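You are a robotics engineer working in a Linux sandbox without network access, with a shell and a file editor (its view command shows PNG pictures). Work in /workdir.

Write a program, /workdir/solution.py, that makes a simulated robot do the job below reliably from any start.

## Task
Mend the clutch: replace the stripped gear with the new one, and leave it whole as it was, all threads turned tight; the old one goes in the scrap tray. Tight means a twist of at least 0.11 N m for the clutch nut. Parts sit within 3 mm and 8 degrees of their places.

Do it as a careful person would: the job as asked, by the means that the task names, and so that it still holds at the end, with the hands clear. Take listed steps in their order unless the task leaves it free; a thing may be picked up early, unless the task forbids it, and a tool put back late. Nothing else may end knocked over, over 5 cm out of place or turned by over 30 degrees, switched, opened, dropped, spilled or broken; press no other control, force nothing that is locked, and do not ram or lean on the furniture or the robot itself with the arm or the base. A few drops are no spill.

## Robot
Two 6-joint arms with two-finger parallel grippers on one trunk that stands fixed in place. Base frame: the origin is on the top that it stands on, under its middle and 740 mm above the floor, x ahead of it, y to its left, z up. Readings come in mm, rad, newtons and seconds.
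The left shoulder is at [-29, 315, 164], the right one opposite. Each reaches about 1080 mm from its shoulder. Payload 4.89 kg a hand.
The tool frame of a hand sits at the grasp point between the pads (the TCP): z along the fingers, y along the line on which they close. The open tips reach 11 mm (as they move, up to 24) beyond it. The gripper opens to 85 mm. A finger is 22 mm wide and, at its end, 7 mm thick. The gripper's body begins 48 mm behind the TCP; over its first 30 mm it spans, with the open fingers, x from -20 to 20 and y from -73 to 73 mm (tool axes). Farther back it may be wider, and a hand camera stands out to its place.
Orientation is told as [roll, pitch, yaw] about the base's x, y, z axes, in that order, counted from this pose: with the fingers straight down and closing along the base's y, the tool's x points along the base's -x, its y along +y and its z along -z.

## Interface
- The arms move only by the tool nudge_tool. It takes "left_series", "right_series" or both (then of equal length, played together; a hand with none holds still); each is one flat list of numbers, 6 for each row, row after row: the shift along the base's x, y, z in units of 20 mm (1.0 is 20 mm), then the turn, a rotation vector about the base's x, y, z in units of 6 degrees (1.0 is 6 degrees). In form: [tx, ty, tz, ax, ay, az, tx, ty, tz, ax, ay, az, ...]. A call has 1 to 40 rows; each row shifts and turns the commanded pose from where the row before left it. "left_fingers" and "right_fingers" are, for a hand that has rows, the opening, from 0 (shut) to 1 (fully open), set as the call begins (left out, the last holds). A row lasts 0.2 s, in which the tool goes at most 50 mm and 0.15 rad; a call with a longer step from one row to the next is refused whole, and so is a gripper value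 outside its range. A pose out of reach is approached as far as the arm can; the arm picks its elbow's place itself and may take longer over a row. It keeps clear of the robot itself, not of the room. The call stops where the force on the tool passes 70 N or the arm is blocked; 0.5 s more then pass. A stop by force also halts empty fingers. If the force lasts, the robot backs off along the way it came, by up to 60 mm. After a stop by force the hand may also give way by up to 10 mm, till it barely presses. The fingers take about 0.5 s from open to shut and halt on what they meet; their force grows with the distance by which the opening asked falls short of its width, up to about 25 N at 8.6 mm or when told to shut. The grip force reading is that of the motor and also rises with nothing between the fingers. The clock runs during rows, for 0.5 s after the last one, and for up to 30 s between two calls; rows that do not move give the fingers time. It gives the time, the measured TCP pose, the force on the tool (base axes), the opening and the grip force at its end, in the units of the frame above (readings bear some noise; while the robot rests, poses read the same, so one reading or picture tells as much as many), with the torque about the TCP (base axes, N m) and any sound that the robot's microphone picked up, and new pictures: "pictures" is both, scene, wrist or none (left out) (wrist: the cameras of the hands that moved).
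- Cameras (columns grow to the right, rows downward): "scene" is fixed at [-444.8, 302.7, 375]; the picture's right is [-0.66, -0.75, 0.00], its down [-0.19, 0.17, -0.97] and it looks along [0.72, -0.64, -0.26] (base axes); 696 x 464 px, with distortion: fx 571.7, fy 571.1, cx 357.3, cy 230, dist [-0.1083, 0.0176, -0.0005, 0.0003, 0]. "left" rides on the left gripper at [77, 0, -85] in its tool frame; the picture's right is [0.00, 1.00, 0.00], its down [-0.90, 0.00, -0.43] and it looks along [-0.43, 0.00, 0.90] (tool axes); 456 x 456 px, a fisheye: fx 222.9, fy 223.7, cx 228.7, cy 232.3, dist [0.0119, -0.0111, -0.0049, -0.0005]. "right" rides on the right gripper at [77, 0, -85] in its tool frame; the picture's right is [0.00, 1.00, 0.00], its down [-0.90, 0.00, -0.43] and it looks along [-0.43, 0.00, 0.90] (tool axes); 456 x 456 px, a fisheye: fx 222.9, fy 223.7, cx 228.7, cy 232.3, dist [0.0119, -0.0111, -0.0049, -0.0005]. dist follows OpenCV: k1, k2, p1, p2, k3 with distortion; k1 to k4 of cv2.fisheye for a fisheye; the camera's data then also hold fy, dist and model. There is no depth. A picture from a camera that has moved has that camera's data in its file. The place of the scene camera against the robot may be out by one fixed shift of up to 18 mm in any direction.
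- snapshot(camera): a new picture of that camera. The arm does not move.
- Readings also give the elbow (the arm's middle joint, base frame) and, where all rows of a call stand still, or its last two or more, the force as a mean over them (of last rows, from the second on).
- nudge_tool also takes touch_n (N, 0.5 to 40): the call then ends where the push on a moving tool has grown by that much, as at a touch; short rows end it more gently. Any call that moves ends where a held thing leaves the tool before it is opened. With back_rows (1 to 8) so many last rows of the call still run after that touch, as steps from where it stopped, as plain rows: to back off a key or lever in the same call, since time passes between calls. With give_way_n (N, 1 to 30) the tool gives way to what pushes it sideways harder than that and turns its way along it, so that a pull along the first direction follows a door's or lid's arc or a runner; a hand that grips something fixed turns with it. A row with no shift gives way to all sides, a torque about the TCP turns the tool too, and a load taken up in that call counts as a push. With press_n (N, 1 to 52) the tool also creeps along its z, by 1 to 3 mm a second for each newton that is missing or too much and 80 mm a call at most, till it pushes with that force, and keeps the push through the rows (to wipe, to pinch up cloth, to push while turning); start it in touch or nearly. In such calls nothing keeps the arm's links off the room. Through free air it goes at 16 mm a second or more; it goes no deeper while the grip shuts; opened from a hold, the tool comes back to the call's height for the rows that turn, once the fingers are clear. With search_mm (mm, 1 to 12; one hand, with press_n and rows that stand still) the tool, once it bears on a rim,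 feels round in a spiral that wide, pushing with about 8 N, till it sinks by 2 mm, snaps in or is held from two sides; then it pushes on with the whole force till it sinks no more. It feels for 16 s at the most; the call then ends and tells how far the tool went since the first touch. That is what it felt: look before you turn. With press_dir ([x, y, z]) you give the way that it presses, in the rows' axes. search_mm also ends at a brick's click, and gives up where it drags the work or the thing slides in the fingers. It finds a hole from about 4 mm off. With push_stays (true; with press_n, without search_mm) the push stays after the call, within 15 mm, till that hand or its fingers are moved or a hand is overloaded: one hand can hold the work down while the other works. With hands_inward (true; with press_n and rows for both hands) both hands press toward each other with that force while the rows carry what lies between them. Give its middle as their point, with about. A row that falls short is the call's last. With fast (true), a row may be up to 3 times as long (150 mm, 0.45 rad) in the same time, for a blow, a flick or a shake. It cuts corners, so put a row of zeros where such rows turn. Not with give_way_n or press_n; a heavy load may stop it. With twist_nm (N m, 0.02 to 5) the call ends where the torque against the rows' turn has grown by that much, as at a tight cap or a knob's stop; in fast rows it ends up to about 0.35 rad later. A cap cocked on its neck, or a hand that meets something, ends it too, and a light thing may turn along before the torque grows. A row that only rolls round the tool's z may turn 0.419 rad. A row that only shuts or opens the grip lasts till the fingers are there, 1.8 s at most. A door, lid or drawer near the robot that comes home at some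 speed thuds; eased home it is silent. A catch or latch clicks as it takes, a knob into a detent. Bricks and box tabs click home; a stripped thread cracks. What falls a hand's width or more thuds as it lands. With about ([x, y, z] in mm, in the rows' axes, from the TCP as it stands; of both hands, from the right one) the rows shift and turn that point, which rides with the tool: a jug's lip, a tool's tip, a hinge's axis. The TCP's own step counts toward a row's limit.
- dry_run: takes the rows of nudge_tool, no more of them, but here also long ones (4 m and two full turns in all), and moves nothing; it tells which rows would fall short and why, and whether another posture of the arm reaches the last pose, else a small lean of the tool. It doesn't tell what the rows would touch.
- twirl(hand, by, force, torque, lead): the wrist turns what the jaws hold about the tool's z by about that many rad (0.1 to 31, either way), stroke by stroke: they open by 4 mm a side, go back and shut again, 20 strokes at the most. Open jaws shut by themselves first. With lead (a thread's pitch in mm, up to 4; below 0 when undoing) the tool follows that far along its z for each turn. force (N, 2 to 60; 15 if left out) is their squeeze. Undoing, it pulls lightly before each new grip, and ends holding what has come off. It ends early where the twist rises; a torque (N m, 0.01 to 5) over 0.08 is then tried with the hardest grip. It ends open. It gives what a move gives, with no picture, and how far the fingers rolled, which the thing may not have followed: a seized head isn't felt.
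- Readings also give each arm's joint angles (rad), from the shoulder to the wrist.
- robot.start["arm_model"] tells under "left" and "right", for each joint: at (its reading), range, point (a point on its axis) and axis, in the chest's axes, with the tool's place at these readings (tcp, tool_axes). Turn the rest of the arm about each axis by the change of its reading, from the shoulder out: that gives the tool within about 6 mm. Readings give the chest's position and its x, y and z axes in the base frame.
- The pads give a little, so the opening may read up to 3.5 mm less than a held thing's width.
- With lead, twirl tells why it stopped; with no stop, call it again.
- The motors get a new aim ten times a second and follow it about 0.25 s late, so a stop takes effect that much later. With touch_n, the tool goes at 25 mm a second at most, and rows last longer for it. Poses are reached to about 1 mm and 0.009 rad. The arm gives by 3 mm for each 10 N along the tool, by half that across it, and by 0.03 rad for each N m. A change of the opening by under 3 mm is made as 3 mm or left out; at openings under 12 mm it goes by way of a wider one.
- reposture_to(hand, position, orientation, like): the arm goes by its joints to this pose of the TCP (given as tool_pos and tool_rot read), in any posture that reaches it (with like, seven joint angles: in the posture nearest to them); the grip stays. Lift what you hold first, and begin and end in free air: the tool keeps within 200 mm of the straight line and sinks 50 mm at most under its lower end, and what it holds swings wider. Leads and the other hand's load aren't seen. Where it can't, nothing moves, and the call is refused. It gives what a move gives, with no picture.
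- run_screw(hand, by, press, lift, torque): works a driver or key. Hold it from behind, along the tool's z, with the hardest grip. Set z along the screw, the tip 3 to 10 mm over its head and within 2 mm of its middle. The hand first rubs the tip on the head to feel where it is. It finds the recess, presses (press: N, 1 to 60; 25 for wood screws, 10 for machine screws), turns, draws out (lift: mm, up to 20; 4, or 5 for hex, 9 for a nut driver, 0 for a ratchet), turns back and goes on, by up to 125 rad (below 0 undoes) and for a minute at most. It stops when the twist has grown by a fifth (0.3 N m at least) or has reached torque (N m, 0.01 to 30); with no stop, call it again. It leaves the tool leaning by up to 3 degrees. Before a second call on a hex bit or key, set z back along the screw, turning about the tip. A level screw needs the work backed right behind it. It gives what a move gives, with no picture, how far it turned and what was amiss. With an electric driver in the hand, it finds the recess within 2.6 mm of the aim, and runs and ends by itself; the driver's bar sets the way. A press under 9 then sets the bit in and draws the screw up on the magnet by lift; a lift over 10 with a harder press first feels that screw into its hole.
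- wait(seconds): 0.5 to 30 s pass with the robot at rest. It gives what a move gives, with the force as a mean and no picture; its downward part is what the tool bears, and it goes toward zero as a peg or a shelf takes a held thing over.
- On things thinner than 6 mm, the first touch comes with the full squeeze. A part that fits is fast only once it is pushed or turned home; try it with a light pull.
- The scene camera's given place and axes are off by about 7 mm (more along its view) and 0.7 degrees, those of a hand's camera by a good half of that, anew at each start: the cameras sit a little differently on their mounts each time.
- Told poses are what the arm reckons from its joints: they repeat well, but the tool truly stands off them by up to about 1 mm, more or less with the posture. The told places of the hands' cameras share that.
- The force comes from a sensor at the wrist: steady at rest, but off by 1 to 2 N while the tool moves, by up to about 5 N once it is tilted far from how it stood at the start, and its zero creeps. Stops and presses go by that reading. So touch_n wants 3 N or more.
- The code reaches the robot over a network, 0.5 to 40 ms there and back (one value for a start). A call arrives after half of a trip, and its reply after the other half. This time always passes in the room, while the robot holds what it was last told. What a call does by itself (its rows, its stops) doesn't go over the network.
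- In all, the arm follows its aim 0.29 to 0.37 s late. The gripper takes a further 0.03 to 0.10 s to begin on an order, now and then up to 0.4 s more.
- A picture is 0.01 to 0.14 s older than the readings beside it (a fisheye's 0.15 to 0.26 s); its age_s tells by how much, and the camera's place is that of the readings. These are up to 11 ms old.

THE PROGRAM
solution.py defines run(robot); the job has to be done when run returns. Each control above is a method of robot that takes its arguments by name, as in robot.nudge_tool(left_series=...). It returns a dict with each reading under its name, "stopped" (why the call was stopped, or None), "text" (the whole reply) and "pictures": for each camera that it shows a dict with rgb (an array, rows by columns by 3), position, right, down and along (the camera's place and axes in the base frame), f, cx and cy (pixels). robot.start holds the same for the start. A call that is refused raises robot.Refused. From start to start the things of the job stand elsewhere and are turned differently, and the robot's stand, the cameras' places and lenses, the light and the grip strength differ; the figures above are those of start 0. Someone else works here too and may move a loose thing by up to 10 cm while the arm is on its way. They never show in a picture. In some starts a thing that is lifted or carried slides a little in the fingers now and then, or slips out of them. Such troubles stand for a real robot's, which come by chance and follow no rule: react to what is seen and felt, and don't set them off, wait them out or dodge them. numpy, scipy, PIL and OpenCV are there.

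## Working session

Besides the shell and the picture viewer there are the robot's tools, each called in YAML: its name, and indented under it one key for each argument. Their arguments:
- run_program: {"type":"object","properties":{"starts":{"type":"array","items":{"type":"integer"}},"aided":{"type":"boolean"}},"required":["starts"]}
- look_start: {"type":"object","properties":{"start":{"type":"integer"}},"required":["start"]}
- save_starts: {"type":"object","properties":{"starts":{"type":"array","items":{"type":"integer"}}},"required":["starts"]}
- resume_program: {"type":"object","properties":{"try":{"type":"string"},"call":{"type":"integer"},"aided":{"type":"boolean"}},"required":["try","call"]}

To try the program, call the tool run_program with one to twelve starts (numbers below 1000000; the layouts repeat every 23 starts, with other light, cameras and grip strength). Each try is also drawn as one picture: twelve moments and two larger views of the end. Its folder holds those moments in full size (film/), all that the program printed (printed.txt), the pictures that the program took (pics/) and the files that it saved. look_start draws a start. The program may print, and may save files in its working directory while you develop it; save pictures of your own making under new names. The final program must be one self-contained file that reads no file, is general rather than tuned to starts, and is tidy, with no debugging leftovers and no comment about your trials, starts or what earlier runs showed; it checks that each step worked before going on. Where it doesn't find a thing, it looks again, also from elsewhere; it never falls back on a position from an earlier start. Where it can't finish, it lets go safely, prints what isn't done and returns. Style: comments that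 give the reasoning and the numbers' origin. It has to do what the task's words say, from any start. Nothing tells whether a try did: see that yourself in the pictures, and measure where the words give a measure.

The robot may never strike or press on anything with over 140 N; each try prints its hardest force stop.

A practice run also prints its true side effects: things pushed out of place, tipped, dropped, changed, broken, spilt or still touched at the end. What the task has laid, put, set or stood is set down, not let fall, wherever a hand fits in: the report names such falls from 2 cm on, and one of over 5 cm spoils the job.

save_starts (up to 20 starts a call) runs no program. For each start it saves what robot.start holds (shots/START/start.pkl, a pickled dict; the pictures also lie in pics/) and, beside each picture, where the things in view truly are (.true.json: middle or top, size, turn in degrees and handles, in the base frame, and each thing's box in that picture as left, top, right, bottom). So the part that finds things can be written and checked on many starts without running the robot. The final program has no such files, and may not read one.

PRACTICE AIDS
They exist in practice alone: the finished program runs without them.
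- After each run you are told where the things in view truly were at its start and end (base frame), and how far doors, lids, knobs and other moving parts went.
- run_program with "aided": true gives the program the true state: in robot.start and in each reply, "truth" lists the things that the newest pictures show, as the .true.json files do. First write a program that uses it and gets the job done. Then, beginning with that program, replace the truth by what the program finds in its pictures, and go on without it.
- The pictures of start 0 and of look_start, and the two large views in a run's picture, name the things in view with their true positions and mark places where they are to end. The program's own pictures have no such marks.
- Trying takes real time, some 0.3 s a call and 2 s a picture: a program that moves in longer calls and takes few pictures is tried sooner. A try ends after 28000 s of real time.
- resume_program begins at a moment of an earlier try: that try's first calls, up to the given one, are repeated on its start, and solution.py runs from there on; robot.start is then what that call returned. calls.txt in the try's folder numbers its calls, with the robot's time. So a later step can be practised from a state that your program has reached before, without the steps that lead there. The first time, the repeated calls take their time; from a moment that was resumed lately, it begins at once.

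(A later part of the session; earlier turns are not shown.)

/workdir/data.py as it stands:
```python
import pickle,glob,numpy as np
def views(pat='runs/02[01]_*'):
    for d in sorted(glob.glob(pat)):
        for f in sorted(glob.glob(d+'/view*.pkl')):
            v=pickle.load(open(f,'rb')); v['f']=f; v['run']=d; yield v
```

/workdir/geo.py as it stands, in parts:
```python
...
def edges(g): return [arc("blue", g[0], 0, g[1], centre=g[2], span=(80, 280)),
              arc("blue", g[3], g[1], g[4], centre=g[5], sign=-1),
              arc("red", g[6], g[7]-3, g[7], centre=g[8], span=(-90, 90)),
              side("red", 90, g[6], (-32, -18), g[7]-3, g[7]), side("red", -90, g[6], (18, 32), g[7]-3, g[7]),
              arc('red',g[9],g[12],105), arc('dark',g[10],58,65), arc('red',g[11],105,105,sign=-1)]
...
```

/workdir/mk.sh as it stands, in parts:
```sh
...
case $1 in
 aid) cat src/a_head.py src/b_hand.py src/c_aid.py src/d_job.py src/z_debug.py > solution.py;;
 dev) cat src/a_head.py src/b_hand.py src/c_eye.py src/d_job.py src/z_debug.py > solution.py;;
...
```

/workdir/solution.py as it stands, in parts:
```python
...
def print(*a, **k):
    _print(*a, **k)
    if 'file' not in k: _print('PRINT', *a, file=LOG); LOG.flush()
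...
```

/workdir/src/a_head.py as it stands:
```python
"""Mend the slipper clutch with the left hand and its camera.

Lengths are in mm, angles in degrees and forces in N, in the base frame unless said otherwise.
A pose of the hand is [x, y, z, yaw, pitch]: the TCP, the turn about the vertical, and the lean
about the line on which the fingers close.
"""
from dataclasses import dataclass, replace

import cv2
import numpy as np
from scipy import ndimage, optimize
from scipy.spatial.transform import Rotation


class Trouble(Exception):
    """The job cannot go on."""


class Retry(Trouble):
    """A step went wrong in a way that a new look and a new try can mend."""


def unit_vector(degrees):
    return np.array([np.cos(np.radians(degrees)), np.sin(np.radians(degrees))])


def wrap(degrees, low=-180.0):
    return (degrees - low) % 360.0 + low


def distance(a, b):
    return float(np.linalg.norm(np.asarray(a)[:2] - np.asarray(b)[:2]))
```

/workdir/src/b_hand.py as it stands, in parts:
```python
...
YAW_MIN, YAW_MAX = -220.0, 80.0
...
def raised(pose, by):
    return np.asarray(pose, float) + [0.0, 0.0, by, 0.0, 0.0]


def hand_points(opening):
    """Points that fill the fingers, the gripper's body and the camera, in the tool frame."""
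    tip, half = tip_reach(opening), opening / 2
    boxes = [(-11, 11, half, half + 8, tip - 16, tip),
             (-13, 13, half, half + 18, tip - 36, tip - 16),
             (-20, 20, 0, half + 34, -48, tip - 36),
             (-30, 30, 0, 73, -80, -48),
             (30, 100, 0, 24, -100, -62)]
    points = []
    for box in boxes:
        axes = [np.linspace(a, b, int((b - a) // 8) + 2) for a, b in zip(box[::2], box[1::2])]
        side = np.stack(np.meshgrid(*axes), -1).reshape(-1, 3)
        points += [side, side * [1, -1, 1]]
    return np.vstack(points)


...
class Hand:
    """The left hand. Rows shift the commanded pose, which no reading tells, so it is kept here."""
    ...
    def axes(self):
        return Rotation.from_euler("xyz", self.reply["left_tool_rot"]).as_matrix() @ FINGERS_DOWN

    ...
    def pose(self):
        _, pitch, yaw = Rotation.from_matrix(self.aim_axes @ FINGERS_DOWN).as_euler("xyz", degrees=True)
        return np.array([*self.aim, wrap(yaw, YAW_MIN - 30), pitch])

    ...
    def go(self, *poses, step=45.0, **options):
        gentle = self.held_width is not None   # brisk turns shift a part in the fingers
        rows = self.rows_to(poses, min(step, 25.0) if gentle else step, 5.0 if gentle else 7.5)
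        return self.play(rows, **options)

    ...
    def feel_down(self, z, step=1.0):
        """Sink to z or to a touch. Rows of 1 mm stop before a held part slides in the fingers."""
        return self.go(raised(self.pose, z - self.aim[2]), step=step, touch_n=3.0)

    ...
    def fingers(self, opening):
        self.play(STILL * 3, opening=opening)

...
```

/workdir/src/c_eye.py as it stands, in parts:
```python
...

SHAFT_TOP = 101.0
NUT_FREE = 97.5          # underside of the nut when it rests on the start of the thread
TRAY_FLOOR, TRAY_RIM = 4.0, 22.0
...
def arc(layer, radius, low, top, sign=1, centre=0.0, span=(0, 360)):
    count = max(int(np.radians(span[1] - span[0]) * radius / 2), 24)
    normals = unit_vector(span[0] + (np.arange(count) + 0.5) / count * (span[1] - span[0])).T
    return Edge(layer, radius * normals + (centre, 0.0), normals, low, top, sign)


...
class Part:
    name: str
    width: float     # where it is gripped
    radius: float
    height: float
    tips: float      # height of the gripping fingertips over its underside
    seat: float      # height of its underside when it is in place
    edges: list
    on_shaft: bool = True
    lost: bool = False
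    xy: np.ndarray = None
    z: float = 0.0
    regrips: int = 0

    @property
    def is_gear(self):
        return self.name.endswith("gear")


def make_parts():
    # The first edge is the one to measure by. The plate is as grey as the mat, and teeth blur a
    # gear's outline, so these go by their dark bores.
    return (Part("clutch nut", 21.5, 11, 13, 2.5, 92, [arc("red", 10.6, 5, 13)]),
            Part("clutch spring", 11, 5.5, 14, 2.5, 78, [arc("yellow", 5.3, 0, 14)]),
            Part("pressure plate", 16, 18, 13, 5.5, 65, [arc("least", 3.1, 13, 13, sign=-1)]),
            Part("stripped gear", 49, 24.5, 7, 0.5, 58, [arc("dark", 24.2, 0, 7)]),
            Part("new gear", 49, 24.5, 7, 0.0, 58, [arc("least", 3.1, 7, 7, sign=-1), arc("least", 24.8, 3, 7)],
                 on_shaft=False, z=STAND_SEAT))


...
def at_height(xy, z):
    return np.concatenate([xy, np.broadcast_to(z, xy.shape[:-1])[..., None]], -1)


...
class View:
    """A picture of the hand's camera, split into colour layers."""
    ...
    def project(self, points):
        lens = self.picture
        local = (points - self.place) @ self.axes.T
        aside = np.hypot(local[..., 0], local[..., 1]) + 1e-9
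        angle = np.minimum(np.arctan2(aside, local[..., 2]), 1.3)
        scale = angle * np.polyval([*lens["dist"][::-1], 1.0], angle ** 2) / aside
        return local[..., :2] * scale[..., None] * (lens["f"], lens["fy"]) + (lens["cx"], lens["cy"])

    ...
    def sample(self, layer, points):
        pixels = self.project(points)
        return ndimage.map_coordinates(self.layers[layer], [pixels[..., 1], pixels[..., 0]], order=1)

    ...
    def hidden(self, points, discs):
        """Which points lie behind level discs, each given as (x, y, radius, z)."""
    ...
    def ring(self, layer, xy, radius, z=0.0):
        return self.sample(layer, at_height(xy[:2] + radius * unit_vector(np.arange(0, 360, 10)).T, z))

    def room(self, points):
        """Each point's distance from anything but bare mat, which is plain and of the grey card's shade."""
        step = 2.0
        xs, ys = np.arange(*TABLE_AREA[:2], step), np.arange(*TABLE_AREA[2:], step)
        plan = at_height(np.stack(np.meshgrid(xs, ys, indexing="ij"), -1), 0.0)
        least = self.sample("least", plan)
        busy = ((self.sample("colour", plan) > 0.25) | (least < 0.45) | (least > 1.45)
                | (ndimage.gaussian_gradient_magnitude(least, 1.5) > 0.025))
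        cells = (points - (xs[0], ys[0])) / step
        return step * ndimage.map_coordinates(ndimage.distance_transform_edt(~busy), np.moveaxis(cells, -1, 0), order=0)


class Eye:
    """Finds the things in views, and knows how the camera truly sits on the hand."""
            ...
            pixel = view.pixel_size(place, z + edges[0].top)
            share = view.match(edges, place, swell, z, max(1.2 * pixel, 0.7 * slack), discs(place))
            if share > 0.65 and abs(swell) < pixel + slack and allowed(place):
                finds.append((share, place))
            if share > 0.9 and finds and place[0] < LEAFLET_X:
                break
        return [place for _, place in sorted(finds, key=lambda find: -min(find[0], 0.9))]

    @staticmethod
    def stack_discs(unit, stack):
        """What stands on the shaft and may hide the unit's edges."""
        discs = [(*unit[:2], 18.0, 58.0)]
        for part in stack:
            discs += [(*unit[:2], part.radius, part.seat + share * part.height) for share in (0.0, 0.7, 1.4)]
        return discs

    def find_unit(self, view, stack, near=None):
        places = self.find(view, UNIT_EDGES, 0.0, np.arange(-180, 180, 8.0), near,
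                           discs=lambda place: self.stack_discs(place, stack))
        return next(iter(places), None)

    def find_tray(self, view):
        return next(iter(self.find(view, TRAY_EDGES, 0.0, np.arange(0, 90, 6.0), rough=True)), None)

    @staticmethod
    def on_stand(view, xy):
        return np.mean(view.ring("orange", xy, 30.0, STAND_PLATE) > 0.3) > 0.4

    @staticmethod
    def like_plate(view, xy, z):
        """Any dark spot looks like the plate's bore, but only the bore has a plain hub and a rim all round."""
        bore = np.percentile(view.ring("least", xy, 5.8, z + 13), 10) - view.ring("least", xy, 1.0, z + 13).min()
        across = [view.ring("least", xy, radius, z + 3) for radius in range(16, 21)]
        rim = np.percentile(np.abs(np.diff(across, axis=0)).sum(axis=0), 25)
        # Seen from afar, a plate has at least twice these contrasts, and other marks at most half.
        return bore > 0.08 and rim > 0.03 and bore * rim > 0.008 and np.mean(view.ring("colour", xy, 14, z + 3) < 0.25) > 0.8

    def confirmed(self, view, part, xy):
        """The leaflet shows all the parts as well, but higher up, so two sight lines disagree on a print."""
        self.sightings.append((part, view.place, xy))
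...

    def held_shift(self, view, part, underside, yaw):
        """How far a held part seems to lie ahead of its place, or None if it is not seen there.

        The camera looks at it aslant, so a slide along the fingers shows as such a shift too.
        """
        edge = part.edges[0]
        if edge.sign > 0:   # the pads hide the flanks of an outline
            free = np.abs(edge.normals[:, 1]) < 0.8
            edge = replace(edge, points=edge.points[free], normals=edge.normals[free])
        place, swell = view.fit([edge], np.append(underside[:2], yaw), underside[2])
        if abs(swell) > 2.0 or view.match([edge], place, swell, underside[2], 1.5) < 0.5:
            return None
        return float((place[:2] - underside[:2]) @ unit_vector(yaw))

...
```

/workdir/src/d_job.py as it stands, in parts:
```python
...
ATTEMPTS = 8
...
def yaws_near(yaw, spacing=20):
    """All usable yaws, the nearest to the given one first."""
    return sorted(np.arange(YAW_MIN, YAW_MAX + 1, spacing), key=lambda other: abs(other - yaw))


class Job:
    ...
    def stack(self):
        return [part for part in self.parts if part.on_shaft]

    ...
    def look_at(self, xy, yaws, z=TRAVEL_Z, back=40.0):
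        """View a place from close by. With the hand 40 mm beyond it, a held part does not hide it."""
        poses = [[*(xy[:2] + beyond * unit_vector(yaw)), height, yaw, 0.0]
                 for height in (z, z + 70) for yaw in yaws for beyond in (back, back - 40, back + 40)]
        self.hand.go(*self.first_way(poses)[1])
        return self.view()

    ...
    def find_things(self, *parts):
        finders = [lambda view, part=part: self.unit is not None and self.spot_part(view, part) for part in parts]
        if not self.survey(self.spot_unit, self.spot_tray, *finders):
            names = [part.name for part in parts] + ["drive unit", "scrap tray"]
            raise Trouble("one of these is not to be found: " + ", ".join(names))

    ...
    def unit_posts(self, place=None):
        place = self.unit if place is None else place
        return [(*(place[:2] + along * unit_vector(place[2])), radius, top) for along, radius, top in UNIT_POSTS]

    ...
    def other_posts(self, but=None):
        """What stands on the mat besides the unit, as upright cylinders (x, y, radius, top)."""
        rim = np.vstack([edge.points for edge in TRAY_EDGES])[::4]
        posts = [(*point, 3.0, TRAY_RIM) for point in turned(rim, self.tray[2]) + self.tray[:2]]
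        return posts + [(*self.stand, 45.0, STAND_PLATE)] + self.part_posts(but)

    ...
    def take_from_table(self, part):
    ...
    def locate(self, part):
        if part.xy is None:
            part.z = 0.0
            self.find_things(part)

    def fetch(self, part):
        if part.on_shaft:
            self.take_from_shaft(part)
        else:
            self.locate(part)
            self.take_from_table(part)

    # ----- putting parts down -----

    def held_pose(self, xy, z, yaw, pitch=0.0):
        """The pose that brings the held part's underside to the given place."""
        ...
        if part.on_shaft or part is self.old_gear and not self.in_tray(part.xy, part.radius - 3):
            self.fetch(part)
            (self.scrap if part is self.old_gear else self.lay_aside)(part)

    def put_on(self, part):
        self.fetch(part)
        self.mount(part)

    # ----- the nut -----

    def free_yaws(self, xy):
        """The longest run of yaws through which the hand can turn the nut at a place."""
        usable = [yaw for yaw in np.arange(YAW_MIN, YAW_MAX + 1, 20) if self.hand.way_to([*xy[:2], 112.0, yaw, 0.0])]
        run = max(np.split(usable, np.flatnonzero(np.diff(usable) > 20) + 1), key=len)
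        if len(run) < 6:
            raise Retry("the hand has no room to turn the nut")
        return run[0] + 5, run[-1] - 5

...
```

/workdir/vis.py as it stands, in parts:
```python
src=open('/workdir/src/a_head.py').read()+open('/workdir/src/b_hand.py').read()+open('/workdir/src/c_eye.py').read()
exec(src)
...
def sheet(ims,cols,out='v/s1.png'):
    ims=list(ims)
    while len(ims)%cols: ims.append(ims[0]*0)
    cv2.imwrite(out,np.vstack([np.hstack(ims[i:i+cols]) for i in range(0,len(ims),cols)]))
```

```bash
cd /workdir && cat > mv.sh <<'E'
#!/bin/bash
for d in "$@"; do echo "== $d"; awk '/MOVED|PRINT/{ if ($0 ~ /PRINT (real|The clutch is)/) next; if (prev ~ /run_nut|press_on_nut|twist_nut|tighten_nut<p|loosen_nut<p/ && $0 ~ /MOVED/) next; if (shown!=NRp) {split(prev,a," "); print "  @" NRp, a[1], a[2]; shown=NRp}; gsub(/\.0/,""); print substr($0,1,170); next} !/^   (=|view)/{prev=$0; NRp=NR}' $d/log.txt | head -${N:-14}; done
E
chmod +x mv.sh; ./mv.sh runs/024_*
```

```text
== runs/024_start0
  @135 217.8 go<set_down<lay_aside<take_off
      MOVED clutch spring [110, -219, 114] -> [19, -200, 7] rel [1.1, -0.3, 20.3] -> [1, -0.7, 44.4] tilt 0 0 yaw -73 -71
PRINT the part slipped out of the fingers; trying again
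  @249 384.2 go<take_from_table<fetch<put_on
      MOVED clutch spring [19, -200, 7] -> [30, -138, 7] rel [79.2, 49.8, 144.3] -> [-31.7, 52, 64.7] tilt 0 0 yaw -71 -71
  @251 385.1 picture<view<_dbg_view<take_from_table
      MOVED clutch spring [30, -138, 7] -> [33, -122, 7] rel [-31.7, 52, 64.7] -> [-39.8, 66.2, 64.4] tilt 0 0 yaw -71 -71
== runs/024_start1
  @32 37.5 picture<view<_dbg_view<look_at
PRINT the views of the drive unit do not agree; trying again
  @188 269.3 go<set_down<lay_aside<take_off
      MOVED leaflet [329, -108, 133] -> [333, -109, 133] rel [-82.1, 199.5, 4.3] -> [-76.7, 264.9, -78.6] tilt 0 0 yaw -82 -81
  @190 271.1 go<feel_down<set_down<lay_aside
      MOVED leaflet [333, -109, 133] -> [338, -108, 136] rel [-76.7, 264.9, -78.6] -> [-81.8, 265.7, -96.4] tilt 0 2 yaw -81 -81
  @192 274.2 go<feel_down<set_down<lay_aside
      MOVED leaflet [338, -108, 136] -> [342, -109, 133] rel [-81.8, 265.7, -96.4] -> [-85.6, 264.7, -103.3] tilt 2 0 yaw -81 -79
  @241 348.9 go<take_from_table<fetch<put_on
      MOVED pressure plate [279, -380, 7] -> [304, -413, 7] rel [-187.6, 118.3, 146.1] -> [-20.7, -34.6, 67.2] tilt 0 1 yaw -39 -44
  @243 349.7 picture<view<_dbg_view<take_from_table
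      MOVED pressure plate [304, -413, 7] -> [329, -443, 7] rel [-20.7, -34.6, 67.2] -> [-42.8, -66.9, 67.6] tilt 1 0 yaw -44 -47
  @274 380.8 go<feel_down<close_on<take_from_table
      MOVED leaflet [342, -109, 133] -> [345, -110, 133] rel [-55.3, 331.7, -69.7] -> [-61.9, 330.6, -94.5] tilt 0 0 yaw -79 -78
== runs/024_start10
  @127 204.6 picture<view<_dbg_view<look_at
      MOVED clutch spring [163, -202, 85] -> [165, -204, 85] rel [39.9, -22, 243.8] -> [39.2, -0.7, 66.7] tilt 0 0 yaw -85 -83
  @155 244.8 go<set_down<lay_aside<take_off
      MOVED pressure plate [164, -203, 114] -> [0, -179, 33] rel [0.7, -0.4, 22.8] -> [0.3, 0.3, 20.7] tilt 0 0 yaw -83 -85
  @260 392.5 fingers<close_on<take_from_table<fetch
      MOVED clutch nut [69, -181, 7] -> [70, -180, 8] rel [0.6, -1.6, 19.4] -> [0.9, -0.2, 18.3] tilt 0 3 yaw 19 20
  @263 397.1 go<look_at<look_at_unit<mount
      MOVED clutch nut [70, -180, 23] -> [184, -234, 171] rel [0.9, -0, 18.1] -> [3.5, -0.1, -19.1] tilt 3 2 yaw 20 15
  @265 398.1 picture<view<_dbg_view<look_at
PRINT the clutch nut has slid in the fingers; trying again
  @273 408.8 fingers<release<set_down<lay_aside
      MOVED clutch nut [68, -177, 42] -> [69, -177, 11] rel [3.4, -0.1, -19.6] -> [3.2, 0.8, 13] tilt 2 90 yaw 20 -56
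  @357 480.6 picture<view<_dbg_view<survey
PRINT Stopped, as the clutch nut cannot be measured. Not done: put on the clutch nut; tighten the nut; put the unit back; see that the stripped gear is in the tray.
== runs/024_start11
  @258 379.2 fingers<close_on<take_from_table<fetch
      MOVED clutch nut [130, -131, 7] -> [130, -132, 7] rel [-1.1, 0.5, 19.4] -> [-1.7, -0.3, 19.4] tilt 0 3 yaw -31 -30
  @271 392.2 go<feel_down<mount<put_on
      MOVED clutch nut [211, -168, 113] -> [212, -169, 104] rel [-0.5, -0.2, 19.6] -> [-0.8, 0, 20.2] tilt 3 0 yaw -30 -29
== runs/024_start13
  @272 397.3 go<feel_down<mount<put_on
      MOVED clutch nut [216, -164, 113] -> [217, -165, 104] rel [1.2, 0.3, 19.1] -> [0.4, 0.4, 19.4] tilt 3 0 yaw 76 76
== runs/024_start2
  @127 195.0 picture<view<_dbg_view<look_at
      MOVED clutch spring [127, -163, 85] -> [128, -166, 85] rel [74, 17.1, 243.7] -> [41.1, -0.1, 67.1] tilt 0 0 yaw -94 -91
  @155 237.5 go<set_down<lay_aside<take_off
      MOVED pressure plate [128, -167, 114] -> [199, -219, 33] rel [-0.6, -0, 22.8] -> [-1.1, -0.7, 20.8] tilt 0 0 yaw -91 -88
  @192 296.1 go<look_at<look_at_unit<mount
      MOVED new gear [162, -312, 31] -> [126, -207, 134] rel [1, 0.5, 17.6] -> [-0.3, -0.9, 17.9] tilt 1 1 yaw -127 137
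== runs/024_start3
  @174 274.0 go<set_down<scrap<take_off
      MOVED stripped gear [95, -260, 134] -> [59, -200, 30] rel [-0.6, 0.2, 18.2] -> [-0.6, -0.2, 21] tilt 0 0 yaw -66 -6
  @258 388.7 fingers<close_on<take_from_table<fetch
      MOVED clutch nut [160, -70, 7] -> [160, -71, 7] rel [0.3, 0.6, 19.5] -> [0.6, -0.3, 19.5] tilt 0 3 yaw 46 46
  @269 400.1 go<feel_down<mount<put_on
      MOVED clutch nut [203, -178, 114] -> [203, -178, 104] rel [0.3, -0.5, 19.1] -> [0.1, 0.2, 19] tilt 3 0 yaw 46 45
== runs/024_start4
  @153 246.8 go<rise<take_from_shaft<fetch
      MOVED pressure plate [257, -165, 74] -> [257, -165, 117] rel [-0.3, -0.3, 23.6] -> [-0.1, -0.2, 20.8] tilt 0 0 yaw -63 -65
== runs/024_start5
  @173 272.4 go<set_down<scrap<take_off
      MOVED stripped gear [192, -212, 133] -> [205, -141, 32] rel [-0.1, 1.6, 18.9] -> [-1.5, 0, 18.7] tilt 0 1 yaw -101 4
  @189 298.1 go<look_at<look_at_unit<mount
      MOVED new gear [132, -279, 31] -> [77, -171, 134] rel [-1, -0.7, 17.4] -> [0.4, 1.1, 17.7] tilt 0 0 yaw -69 174
== runs/024_start6
  @233 360.3 go<take_from_table<fetch<put_on
      MOVED clutch spring [160, -140, 7] -> [110, -200, 7] rel [-0.9, 0.7, 64.4] -> [-74.9, -18.6, 44.1] tilt 0 0 yaw -115 -108
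  @237 365.2 fingers<close_on<take_from_table<fetch
PRINT the fingers did not find the clutch spring; trying again
  @266 407.3 picture<view<_dbg_view<look_at
PRINT the clutch spring has slid in the fingers; trying again
== runs/024_start7
  @189 284.3 fingers<close_on<take_from_table<fetch
      MOVED gear stand [98, -297, 9] -> [96, -295, 9] rel [1.7, 2.2, 26.1] -> [1.9, -0.6, 26.2] tilt 0 0 yaw -75 -75
== runs/024_start9
  @236 363.6 picture<view<_dbg_view<look_at
PRINT the clutch spring has slid in the fingers; trying again
  @284 423.7 fingers<close_on<take_from_table<fetch
      MOVED clutch nut [39, -200, 7] -> [39, -200, 7] rel [0.5, 0.3, 19] -> [0.4, 0.3, 18.9] tilt 0 3 yaw 95 95
  @297 436.6 go<feel_down<mount<put_on
      MOVED clutch nut [140, -169, 113] -> [140, -169, 104] rel [0.4, 0.1, 18.7] -> [0.6, 0.3, 19.3] tilt 3 0 yaw 90 90
```

```bash
cd /workdir && sed -n '257,276p' runs/024_start10/log.txt | cut -c1-260; echo; sed -n '133,140p' runs/024_start0/log.txt | cut -c1-300;  echo; sed -n '4,36p' runs/024_start1/log.txt | grep "=\|PRINT" | cut -c1-100; grep -h "held_shift" runs/024_*/log.txt | awk '{print $3,$4,$5}' | sort | awk '{k=$1" "$2; a[k]=a[k]" "$3}END{for(k in a)print k,a[k]}'
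```

```text
386.9 go<take_from_table<fetch<put_on 1 None  pos [70.2, -180.2, 51.7] aim [70.0, -181.2, 51.5, -55.0, 0.0] F [0.0, -0.7, 0.9] Tz 0.0 w 35.1 0.1 
389.0 go<feel_down<close_on<take_from_table 7 None {'touch_n': 3.0} pos [70.7, -180.5, 26.3] aim [70.0, -181.2, 26.5, -55.0, 0.0] F [0.4, -0.5, 0.7] Tz 0.0 w 35.1 0.1 
390.3 weigh<close_on<take_from_table<fetch 3 None  pos [70.7, -180.6, 26.4] aim [70.0, -181.2, 26.5, -55.0, 0.0] F [0.3, -0.6, 0.8] Tz 0.0 w 35.1 0.0 
392.5 fingers<close_on<take_from_table<fetch 3 12.5  pos [70.7, -180.6, 26.3] aim [70.0, -181.2, 26.5, -55.0, 0.0] F [0.3, -0.6, 0.8] Tz 0.0 w 21.6 40.5 
      MOVED clutch nut [69.0, -181.0, 7.0] -> [70.0, -180.0, 8.0] rel [0.6, -1.6, 19.4] -> [0.9, -0.2, 18.3] tilt 0 3 yaw 19.0 20.0
394.0 go<rise<take_from_table<fetch 4 None  pos [70.5, -180.7, 41.1] aim [70.0, -181.2, 41.5, -55.0, 0.0] F [0.7, -0.8, -0.6] Tz -0.01 w 21.6 40.9 
397.1 go<look_at<look_at_unit<mount 12 None  pos [185.8, -237.1, 151.9] aim [185.0, -237.4, 152.0, -60.0, 0.0] F [-0.3, -0.5, 0.2] Tz -0.01 w 20.1 30.5 
      MOVED clutch nut [70.0, -180.0, 23.0] -> [184.0, -234.0, 171.0] rel [0.9, -0.0, 18.1] -> [3.5, -0.1, -19.1] tilt 3 2 yaw 20.0 15.0
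398.1 picture<view<_dbg_view<look_at 1 None  pos [185.7, -237.1, 152.0] aim [185.0, -237.4, 152.0, -60.0, 0.0] F [-0.4, -0.5, 0.2] Tz 0.0 w 20.1 30.4 
   view 25 look_at_unit
   = find_unit [165.21, -202.77, -82.54]
   = held_shift clutch nut None
PRINT the clutch nut has slid in the fingers; trying again
401.6 go<set_down<lay_aside<recover 12 None  pos [69.7, -179.5, 51.4] aim [70.0, -179.9, 51.3, -55.0, 0.0] F [0.1, -1.1, 1.0] Tz 0.0 w 20.1 30.3 
403.5 go<feel_down<set_down<lay_aside 6 None {'touch_n': 3.0} pos [70.2, -179.6, 36.6] aim [70.0, -179.9, 36.3, -55.0, 0.0] F [0.1, -1.6, 0.9] Tz 0.0 w 20.1 30.3 
407.3 go<feel_down<set_down<lay_aside 20 None {'touch_n': 3.0} pos [70.0, -179.7, 22.4] aim [70.0, -179.7, 22.4, -55.2, 0.2] F [0.3, -1.0, 1.3] Tz 0.01 w 20.1 29.6 ['stopped in row 17 (left hand): the force on the tool changed by as much as was asked; the comm
408.8 fingers<release<set_down<lay_aside 3 23.6  pos [70.2, -180.1, 24.0] aim [70.2, -180.1, 24.0, -55.2, 0.1] F [-0.2, -0.9, 3.6] Tz -0.01 w 23.1 0.0 
      MOVED clutch nut [68.0, -177.0, 42.0] -> [69.0, -177.0, 11.0] rel [3.4, -0.1, -19.6] -> [3.2, 0.8, 13.0] tilt 2 90 yaw 20.0 -56.0
410.3 fingers<release<set_down<lay_aside 3 31.5  pos [70.3, -179.9, 23.5] aim [70.2, -180.1, 24.0, -55.2, 0.1] F [-0.9, -1.1, 3.8] Tz -0.01 w 31.2 0.1 
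411.8 go<set_down<lay_aside<recover 4 None  pos [70.3, -179.2, 67.2] aim [70.3, -179.2, 67.2, -55.2, 0.1] F [0.1, -0.7, 0.0] Tz -0.01 w 31.2 0.1 

212.9 weigh<take_from_shaft<fetch<take_off 3 None  pos [111.0, -218.9, 107.5] aim [110.9, -219.1, 107.4, 0.0, 0.0] F [0.3, 0.6, -0.1] Tz 0.0 w 11.2 17.3 
214.8 go<rise<take_from_shaft<fetch 6 None  pos [111.1, -218.6, 134.3] aim [110.9, -219.1, 134.4, 0.0, 0.0] F [0.6, 0.4, -0.6] Tz 0.01 w 11.2 17.4 
217.8 go<set_down<lay_aside<take_off 10 None  pos [19.9, -199.4, 51.4] aim [19.9, -199.4, 51.4, 4.9, -0.1] F [-0.2, 0.3, 0.5] Tz 0.0 w 6.9 0.2 ['stopped in row 10 (left hand): the held thing left the tool; the commanded pose is now the measured one']
      MOVED clutch spring [110.0, -219.0, 114.0] -> [19.0, -200.0, 7.0] rel [1.1, -0.3, 20.3] -> [1.0, -0.7, 44.4] tilt 0 0 yaw -73.0 -71.0
PRINT the part slipped out of the fingers; trying again
219.1 fingers<recover<persist<run 3 16.9  pos [19.9, -199.4, 51.4] aim [19.9, -199.4, 51.4, 4.9, -0.1] F [0.1, 0.3, 0.5] Tz 0.01 w 16.8 0.1 
221.2 go<rise<recover<persist 7 None  pos [19.7, -199.8, 152.3] aim [19.9, -199.4, 152.0, 4.9, -0.1] F [0.7, 0.9, -0.2] Tz -0.01 w 16.8 0.1 
223.5 go<survey<find_things<recover 8 None  pos [200.1, -180.3, 330.5] aim [200.0, -180.0, 330.0, 0.0, 0.0] F [-0.4, 0.8, -0.3] Tz 0.01 w 16.8 0.0 

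   = find_unit [136.3, -209.46, -85.42]
   = find_tray [151.75, -29.24, 0.1]
   = find_part new gear [160.72, -328.62]
   = find_unit [137.69, -208.78, -85.25]
   = find_unit [134.7, -208.52, -85.29]
   = find_unit [133.89, -208.4, -85.38]
   = find_unit [134.47, -206.38, -85.14]
   = find_unit [135.15, -205.7, -85.44]
   = find_unit [138.06, -206.13, -85.51]
   = find_unit [139.14, -207.58, -85.12]
   = calibrate None [0.0, 0.0, 0.0, 0.0, 0.0, 0.0]
PRINT the views of the drive unit do not agree; trying again
new gear  -0.08 -0.13 0.1 0.2 0.39 0.39 0.5 0.88 1.12 1.39 1.51 1.98
clutch spring  -0.18 -0.2 -0.47 -0.48 -0.72 -0.81 -0.94 0.03 0.11 0.13 0.59 0.59 2.27 None
clutch nut  -0.02 -0.11 -0.18 -0.69 0.21 0.34 0.39 0.45 0.53 0.73 1.21 None
pressure plate  0.15 0.18 0.42 0.48 0.49 0.58 0.6 0.61 0.62 0.69 0.99 1.25
```

```bash
cd /workdir && grep -n " 39[02]\.[0-9] s" runs/024_start10/calls.txt | cut -c1-120; cat > src/t_slide.py <<'E'

def run(robot):
    h = Hand(robot); h.aim = np.array([70.0, -181.2, 26.5])
    def nut():
        t = [t for t in h.reply.get('truth', []) if t['name'] == 'clutch nut']
        return (np.round(h.axes.T @ (np.array(t[0]['centre']) - h.position), 1).tolist(), t[0]['tilt']) if t else None
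    base = h.pose
    for k in range(REP):
        h.fingers(21.5 - SHORT)
        out = [f'{h.reply["time_s"]} f{h.reply["left_grasp_force"]} w{h.width}', nut()]
        h.held_width = h.width
        try:
            h.go(raised(base, 15), step=5.); last = nut()
            for p in ([70, -181, 152, -55, 0], [185, -237, 152, -60, 0], [100, -200, 152, -100, 0], [185, -237, 152, -60, 0], [70, -181, 152, -55, 0], raised(base, 10)):
                h.go(p); n = nut()
                if n and last and np.linalg.norm(np.subtract(n[0], last[0])) > 1.6: out.append(('SLID', h.reply['time_s'], n, h.width, h.reply['left_grasp_force']))
                last = n
            h.feel_down(base[2] - 4)
        except Retry as e:
            out.append(str(e))
        h.fingers(h.width + 3.5); h.fingers(35)
        print(*out, nut())
        t = [t for t in h.reply['truth'] if t['name'] == 'clutch nut'][0]
        if t['tilt'] > 10: break
        base[:2] = t['centre'][:2]; h.go(base)
E
(cat src/a_head.py src/b_hand.py; echo "REP=10; SHORT=1.8"; cat src/t_slide.py) > solution.py
```

```text
298:298 390.3 s nudge_tool
299:299 392.5 s nudge_tool
```

resume_program:
  try: "024_start10"
  call: 298
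  aided: true

```text
start 10: the program ran to its end; ended at 499 s after 59 calls; force stops 0; side effects: none; picture: runs/025_start10/film.png
truly, at the start (base frame, mm): drive unit middle [162.0, -200.0, 51.0], turned -85.0 degrees; new gear middle [34.0, -288.0, 17.0], turned -60.0 degrees; pressure plate middle [163.0, -202.0, 71.0], turned -85.0 degrees; clutch spring middle [163.0, -202.0, 85.0], turned -85.0 degrees; clutch nut middle [163.0, -202.0, 98.0], turned -85.0 degrees; stripped gear middle [163.0, -202.0, 62.0], turned -85.0 degrees; scrap tray top [150.0, -25.0, 4.0], turned -90.0 degrees; leaflet middle [375.0, -140.0, 133.0], turned -84.0 degrees; scrap tray middle [150.0, -25.0, 11.0], turned -90.0 degrees
truly, at the end (base frame, mm): drive unit middle [165.0, -201.0, 51.0], turned -83.0 degrees; new gear middle [165.0, -203.0, 62.0], turned -88.0 degrees; pressure plate middle [165.0, -203.0, 72.0], turned -80.0 degrees; clutch spring middle [165.0, -203.0, 85.0], turned -92.0 degrees; clutch nut middle [48.0, -159.0, 7.0], turned 70.0 degrees; stripped gear middle [152.0, -26.0, 8.0], turned 5.0 degrees; scrap tray top [150.0, -25.0, 4.0], turned -90.0 degrees; gear stand middle [34.0, -288.0, 9.0], turned -60.0 degrees; scrap tray middle [150.0, -25.0, 11.0], turned -90.0 degrees; leaflet middle [375.0, -140.0, 133.0], turned -84.0 degrees
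392.0 f20.2 w21.3 ([1.0, 0.2, 19.4], 0) a move was stopped (stopped in row 5 (left hand): the held thing left the tool; the commanded pose is now the measured one) ([0.3, 0.6, 145.4], 0)
401.2 f19.5 w21.3 ([-0.9, 0.7, 19.6], 1) ([-0.8, -0.6, 24.1], 0)
423.7 f20.2 w21.3 ([0.1, -0.7, 19.5], 1) ([0.2, -0.5, 19.5], 0)
446.8 f20.0 w21.3 ([-0.0, 0.3, 19.3], 0) ([0.5, -0.2, 18.5], 0)
469.7 f20.6 w21.3 ([-0.3, -0.1, 19.5], 1) ('SLID', 474.8, ([-0.4, 0.3, 18.7], 1), 21.3, 19.3) ('SLID', 479.8, ([-0.4, 0.3, 16.5], 1), 21.3, 19.3) ([-0.0, -0.4, 16.9], 0)
492.9 f20.2 w21.3 ([-0.3, -0.3, 19.8], 1) a move was stopped (stopped in row 5 (left hand): the held thing left the tool; the commanded pose is now the measured one) ([30.7, -4.6, 141.6], 180)
```

```bash
cd /workdir && cat > src/t_slide.py <<'E'

def run(robot):
    h = Hand(robot); h.aim = np.array([70.0, -181.2, 26.5])
    def true():
        t = [t for t in h.reply.get('truth', []) if t['name'] == 'clutch nut']
        return t[0] if t else None
    def nut():
        t = true()
        return (np.round(h.axes.T @ (np.array(t['centre']) - h.position), 1).tolist(), t['tilt']) if t else None
    base = h.pose
    for k in range(REP):
        h.fingers(21.5 - SHORT)
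        out = []; first = [f'{k} {h.reply["time_s"]} f{h.reply["left_grasp_force"]} w{h.width}', nut()]
        h.held_width = h.width
        try:
            last = nut()
            for p in (raised(base, 15), raised(base, 35), raised(base, 60), [70, -181, 152, -55, 0], [185, -237, 152, -60, 0], [70, -181, 152, -55, 0], raised(base, 10)):
                h.go(p); n = nut()
                if n and last and np.linalg.norm(np.subtract(n[0], last[0])) > 1.6: out.append(('SLID', h.reply['time_s'], round(p[2]), n, h.width, h.reply['left_grasp_force']))
                last = n
            h.feel_down(base[2] - 4)
        except Retry as e:
            out.append(('OUT', h.reply['time_s'], round(p[2]), true()['centre'], true()['tilt']))
        h.fingers(max(h.width, 21.5) + 3.5); h.fingers(35)
        if out or k == 0: print(*first, *out, nut())
        t = true()
        if t['tilt'] > 10: break
        base[:2] = t['centre'][:2]; h.go(raised(base, 30), base)
    print('reps', k + 1)
E
(cat src/a_head.py src/b_hand.py; echo "REP=25; SHORT=0.9"; cat src/t_slide.py) > solution.py
```

```text
(no output)
```

resume_program:
  try: "024_start10"
  call: 298
  aided: true

```text
start 10: the program ran to its end; ended at 856 s after 294 calls; force stops 0; side effects: none; picture: runs/026_start10/film.png
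truly, at the start (base frame, mm): drive unit middle [162.0, -200.0, 51.0], turned -85.0 degrees; new gear middle [34.0, -288.0, 17.0], turned -60.0 degrees; pressure plate middle [163.0, -202.0, 71.0], turned -85.0 degrees; clutch spring middle [163.0, -202.0, 85.0], turned -85.0 degrees; clutch nut middle [163.0, -202.0, 98.0], turned -85.0 degrees; stripped gear middle [163.0, -202.0, 62.0], turned -85.0 degrees; scrap tray top [150.0, -25.0, 4.0], turned -90.0 degrees; leaflet middle [375.0, -140.0, 133.0], turned -84.0 degrees; scrap tray middle [150.0, -25.0, 11.0], turned -90.0 degrees
truly, at the end (base frame, mm): drive unit middle [165.0, -201.0, 51.0], turned -83.0 degrees; new gear middle [165.0, -203.0, 62.0], turned -88.0 degrees; pressure plate middle [165.0, -203.0, 72.0], turned -80.0 degrees; clutch nut middle [69.0, -184.0, 7.0], turned 19.0 degrees; stripped gear middle [152.0, -26.0, 8.0], turned 5.0 degrees; scrap tray top [150.0, -25.0, 4.0], turned -90.0 degrees; gear stand middle [34.0, -288.0, 9.0], turned -60.0 degrees; scrap tray middle [150.0, -25.0, 11.0], turned -90.0 degrees; leaflet middle [375.0, -140.0, 133.0], turned -84.0 degrees
0 391.8 f3.3 w21.6 ([1.0, 0.1, 19.4], 3) ([0.8, -0.3, 16.9], 0)
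5 487.0 f3.6 w21.3 ([0.4, -0.0, 19.9], 1) ('SLID', 487.9, 42, ([0.5, -1.0, 34.2], 0), 20.1, 0.0) ('OUT', 488.4, 62, [68.0, -182.0, 7.0], 0) ([0.5, -0.6, 38.1], 0)
reps 25
```

```bash
cd /workdir && cat > crops.py <<'E'
from vis import *
import sys
def crop(v,c,half=40,sc=4,text=''):
    w=View(v['pic'],v['mount']); px=w.project(np.array(c,float))
    im=cv2.getRectSubPix(v['pic']['rgb'],(2*half,2*half),tuple(px))[:,:,::-1]
    im=cv2.resize(im,None,fx=sc,fy=sc,interpolation=cv2.INTER_CUBIC); cv2.putText(im,text,(3,12),0,.4,(0,255,255),1); return im
if __name__=='__main__':
    ims=[]
    for name,pat,n in (('clutch nut','runs/024_start10',5),('clutch nut','runs/024_start[23]',2),('clutch spring','runs/024_start[2369]',5)):
        k=0
        for v in list(views(pat))[::-1]:
            t=v['truth'].get(name)
            if t and t['centre'][2]<15 and v['held'] is None and distance(t['centre'],v['p'])<25 and v['p'][2]<100 and k<n:
                k+=1; ims.append(crop(v,t['centre'],text=f"{v['f'][14:-4]} {t['tilt']}"))
                if k==1: print(t)
    sheet(ims,4)
E
python crops.py
```

```text
{'name': 'clutch nut', 'centre': [69.0, -177.0, 11.0], 'size': [22.0, 22.0, 13.0], 'yaw': -56.0, 'tilt': 90, 'foot_top_z': [-4.0, 26.0]}
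{'name': 'clutch nut', 'centre': [160.0, -70.0, 7.0], 'size': [22.0, 22.0, 13.0], 'yaw': 46.0, 'tilt': 0, 'foot_top_z': [0.0, 13.0]}
{'name': 'clutch spring', 'centre': [160.0, -109.0, 7.0], 'size': [11.0, 11.0, 14.0], 'yaw': -107.0, 'tilt': 0, 'foot_top_z': [0.0, 14.0]}
```

View /workdir/v/s1.png

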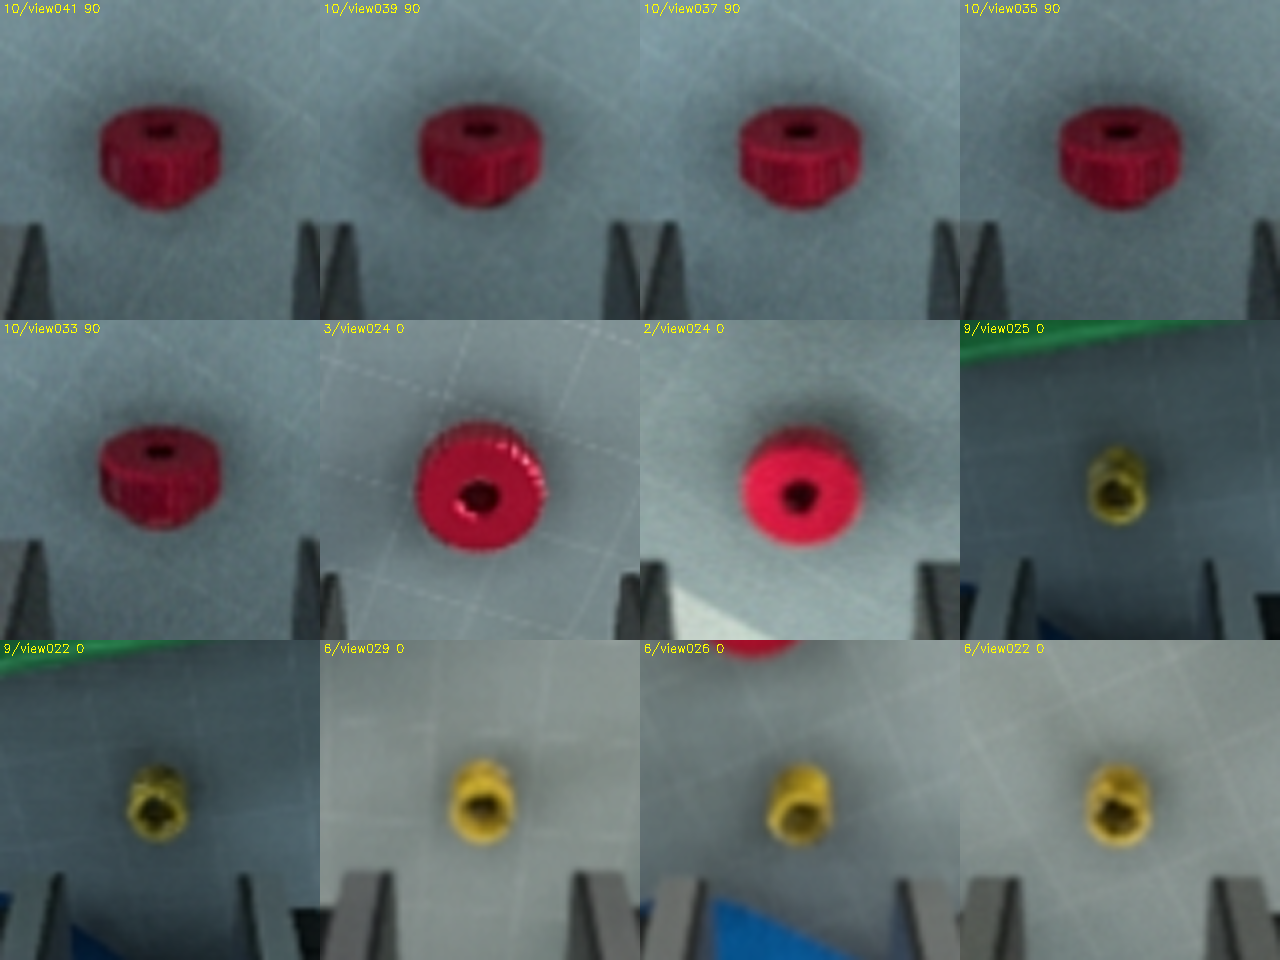

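```bash
cd /workdir && python - <<'E'
s=open('src/c_eye.py').read()
s=s.replace('''    edges: list
    on_shaft''','''    edges: list
    rims: tuple = ()     # radius and height of each rim, for a part that can land other than upright
    tilts: tuple = ()    # at which it can then rest
    on_shaft''')
s=s.replace('''        return self.name.endswith("gear")
''','''        return self.name.endswith("gear")

    def hull(self, tilt, bearing):
        """Points round the rims, from the part's middle, with its top tilted toward a bearing."""
        points = np.vstack([at_height(radius * DIRECTIONS, z - self.height / 2) for radius, z in self.rims])
        return Rotation.from_euler("yz", [tilt, bearing], degrees=True).apply(points)
''')
s=s.replace('''[arc("red", 10.6, 5, 13)]),''','''[arc("red", 10.6, 5, 13)],
                 rims=((6.5, 0), (10.7, 5), (10.7, 13)), tilts=(0, 48, 90, 180)),''')
s=s.replace('''[arc("yellow", 5.3, 0, 14)]),''','''[arc("yellow", 5.3, 0, 14)],
                 rims=((5.3, 0), (5.3, 14)), tilts=(0, 90)),''')
s=s.replace('''SHAFT_TOP = 101.0
''','''DIRECTIONS = unit_vector(np.arange(0, 360, 10)).T
SHAFT_TOP = 101.0
''')
s=s.replace("xy[:2] + radius * unit_vector(np.arange(0, 360, 10)).T, z))","xy[:2] + radius * DIRECTIONS, z))")
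s=s.replace('''    def room(self, points):''','''    def flatten(self, points, z):
        """Where the sight lines through points meet a level plane."""
        return self.place[:2] + (points - self.place)[:, :2] * (self.place[2] - z) / (self.place[2] - points[:, 2:])

    def outline(self, layer, xy, z):
        """How far the largest patch of a colour near a place reaches in each direction, on a level plane."""
        grid = xy + np.stack(np.meshgrid(*[np.arange(-22, 22.1, 0.4)] * 2), -1)
        values = self.sample(layer, at_height(grid, z))
        patches, count = ndimage.label(values > max(0.5 * np.percentile(values, 98), 0.15))
        if not count:
            return None
        return (grid[patches == np.bincount(patches[patches > 0]).argmax()] @ DIRECTIONS.T).max(axis=0)

    def room(self, points):''')
s=s.replace('''    def held_shift(self''','''    @staticmethod
    def posture(views, part):
        """The place, tilt and bearing in which a part best gives its outlines in views from several sides."""
        level = part.z + part.height / 2
        outlines = [(view, view.outline(part.edges[0].layer, part.xy, level)) for view in views]
        outlines = [pair for pair in outlines if pair[1] is not None]
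        if len(outlines) < 2:
            return None

        def misses(values, tilt):
            x, y, bearing, swell = values
            hull = part.hull(tilt, bearing)
            hull += (x, y, part.z - hull[:, 2].min())
            return np.concatenate([(view.flatten(hull, level) @ DIRECTIONS.T).max(axis=0) + swell - outline
                                   for view, outline in outlines] + [[2 * swell]])

        fits = [(optimize.least_squares(misses, [*part.xy, bearing, 0.0], args=(tilt,), x_scale=[1, 1, 10, 1],
                                        loss="soft_l1", f_scale=0.4, max_nfev=15), tilt)
                for tilt in part.tilts for bearing in range(0, 360, 60 if tilt % 180 else 360)]
        fit, tilt = min(fits, key=lambda pair: pair[0].cost)
        Eye.debug = [(t, round(min(f.cost for f, u in fits if u == t), 1)) for t in part.tilts], np.round([np.mean(np.abs(fit.fun)), fit.x[3]], 2)
        return (fit.x[:2], tilt, fit.x[2]) if np.mean(np.abs(fit.fun)) < 0.8 else None

    def held_shift(self''')
open('src/c_eye.py','w').write(s)
E
cat > post.py <<'E'
from vis import *
import time
parts=make_parts()
def test(vs,p,xy):
    p.xy=np.array(xy,float); t=time.time(); r=Eye.posture([View(v['pic'],v['mount']) for v in vs],p); return r and np.round([*r[0],r[1],r[2]],1), Eye.debug, round(time.time()-t,1)
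V=list(views('runs/024_start10'))
vs=[v for v in V[26:] if v['p'][2]<100]
print([(v['p'].round(),round(np.degrees(np.arctan2(-v['R'][1,0],-v['R'][0,0])))) for v in vs])
for r in (5.5,6.5,7.5,8.5):
    parts[0].rims=((r,0),(10.7,5),(10.7,13)); print(r,test(vs+[V[26]],parts[0],[69,-177]))
E
python post.py
```

```text
[(array([  69., -180.,   71.]), 5), (array([  66., -178.,   71.]), 35), (array([  67., -177.,   71.]), 35), (array([  66., -177.,   71.]), 35), (array([  66., -178.,   71.]), 35), (array([  66., -177.,   71.]), 35), (array([  68., -178.,   71.]), 35), (array([  66., -177.,   71.]), 35)]
5.5 (array([  69.9, -176.4,   90. ,  214.4]), ([(0, np.float64(84.5)), (48, np.float64(69.4)), (90, np.float64(8.0)), (180, np.float64(92.1))], array([ 0.18, -0.3 ])), 0.4)
6.5 (array([  69.6, -176.6,   90. ,  214.1]), ([(0, np.float64(84.5)), (48, np.float64(70.6)), (90, np.float64(15.9)), (180, np.float64(92.1))], array([ 0.29, -0.47])), 0.4)
7.5 (array([  69.3, -176.8,   90. ,  214.1]), ([(0, np.float64(84.5)), (48, np.float64(70.6)), (90, np.float64(28.3)), (180, np.float64(92.1))], array([ 0.42, -0.72])), 0.4)
8.5 (array([  69. , -177. ,   90. ,  215.8]), ([(0, np.float64(84.5)), (48, np.float64(66.3)), (90, np.float64(39.1)), (180, np.float64(104.8))], array([ 0.51, -1.03])), 0.4)
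```

```bash
cd /workdir && cat >> post.py <<'E'
for r,z in ((4.5,5),(5,5),(5.5,4),(5,4),(5,6),(5.5,6)):
    parts[0].rims=((r,0),(10.7,z),(10.7,13)); print(r,z,test(vs+[V[26]],parts[0],[69,-177]))
E
python post.py | tail -6 | sed 's/np.float64//g'
python - <<'E'
s=open('src/c_eye.py').read()
s=s.replace("rims=((6.5, 0), (10.7, 5), (10.7, 13)), tilts=(0, 48, 90, 180))","rims=((5.3, 0), (10.7, 5), (10.7, 13)), tilts=(0, 42, 90, 180))")
open('src/c_eye.py','w').write(s)
s=open('src/b_hand.py').read()
s=s.replace("""             (-30, 30, 0, 73, -80, -48),
""","""             (-30, 30, 0, 73, -80, -48),
             (-40, 40, 0, 45, -200, -80),
""")
s=s.replace("Points that fill the fingers, the gripper's body and the camera","Points that fill the fingers, the gripper's body, the wrist and the camera")
open('src/b_hand.py','w').write(s)

s=open('src/d_job.py').read()
s=s.replace('''        else:
            self.locate(part)
            self.take_from_table(part)
''','''            return
        self.locate(part)
        if part.tilts:
            self.stand_up(part)
        self.take_from_table(part)
''')
s=s.replace('''    # ----- the nut -----
''','''    # ----- a part that has tipped over -----

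    def posture(self, part):
        """Look at a part from all sides. Tells by how much it is tilted, and toward which bearing."""
        posts = self.unit_posts()
        first = self.hand.pose[3]
        for attempt in range(3):
            views = [self.look_at(part.xy, yaws_near(yaw), back=-30.0)
                     for yaw in sorted(np.array([40, -80, -200]) + 20 * attempt, key=lambda yaw: abs(yaw - first))]
            found = self.eye.posture([view for view in views if not view.hidden(at_height(part.xy[None], 0.0), posts)[0]], part)
            if found:
                part.xy = found[0]
                return found[1:]
            self.find_things(part)
        return 0, 0.0   # hemmed in, it shows no clean outline; the look before the grip has to tell

    def stand_up(self, part):
        for _ in range(ATTEMPTS):
            tilt, bearing = self.posture(part)
            if tilt == 0:
                return
            self.tip_back(part, tilt, bearing)
        raise Trouble(f"the {part.name} does not stay upright")

    def tip_back(self, part, tilt, bearing):
        """Grip a part across its axis, lean the hand over by up to 80 degrees, and set it down again.

        From the last few degrees it settles by itself. Upside down, it takes two such turns.
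        """
        hand = self.hand
        posts = self.unit_posts() + self.other_posts(but=part)
        yaws = yaws_near(hand.pose[3]) if tilt == 180 else [yaw for yaw in [wrap(bearing + 180, YAW_MIN)] if yaw <= YAW_MAX]
        raise NotImplementedError

    # ----- the nut -----
''')
open('src/d_job.py','w').write(s)
E
```

```text
4.5 5 (array([  70. , -176.3,   90. ,  214. ]), ([(0, (84.5)), (48, (68.2)), (90, (10.0)), (180, (92.1))], array([ 0.22, -0.18])), 0.4)
5 5 (array([  70. , -176.3,   90. ,  214.2]), ([(0, (84.5)), (48, (69.2)), (90, (7.8)), (180, (92.1))], array([ 0.19, -0.24])), 0.4)
5.5 4 (array([  69.7, -176.5,   90. ,  214.1]), ([(0, (92.0)), (48, (60.6)), (90, (13.7)), (180, (97.4))], array([ 0.26, -0.45])), 0.4)
5 4 (array([  69.8, -176.4,   90. ,  214.4]), ([(0, (92.0)), (48, (60.2)), (90, (16.3)), (180, (97.4))], array([ 0.29, -0.41])), 0.4)
5 6 (array([  70.1, -176.2,   90. ,  214.3]), ([(0, (77.0)), (48, (74.3)), (90, (9.5)), (180, (87.5))], array([ 0.21, -0.1 ])), 0.4)
5.5 6 (array([  70. , -176.3,   90. ,  214.4]), ([(0, (77.0)), (48, (74.1)), (90, (13.8)), (180, (87.5))], array([ 0.26, -0.19])), 0.4)
```

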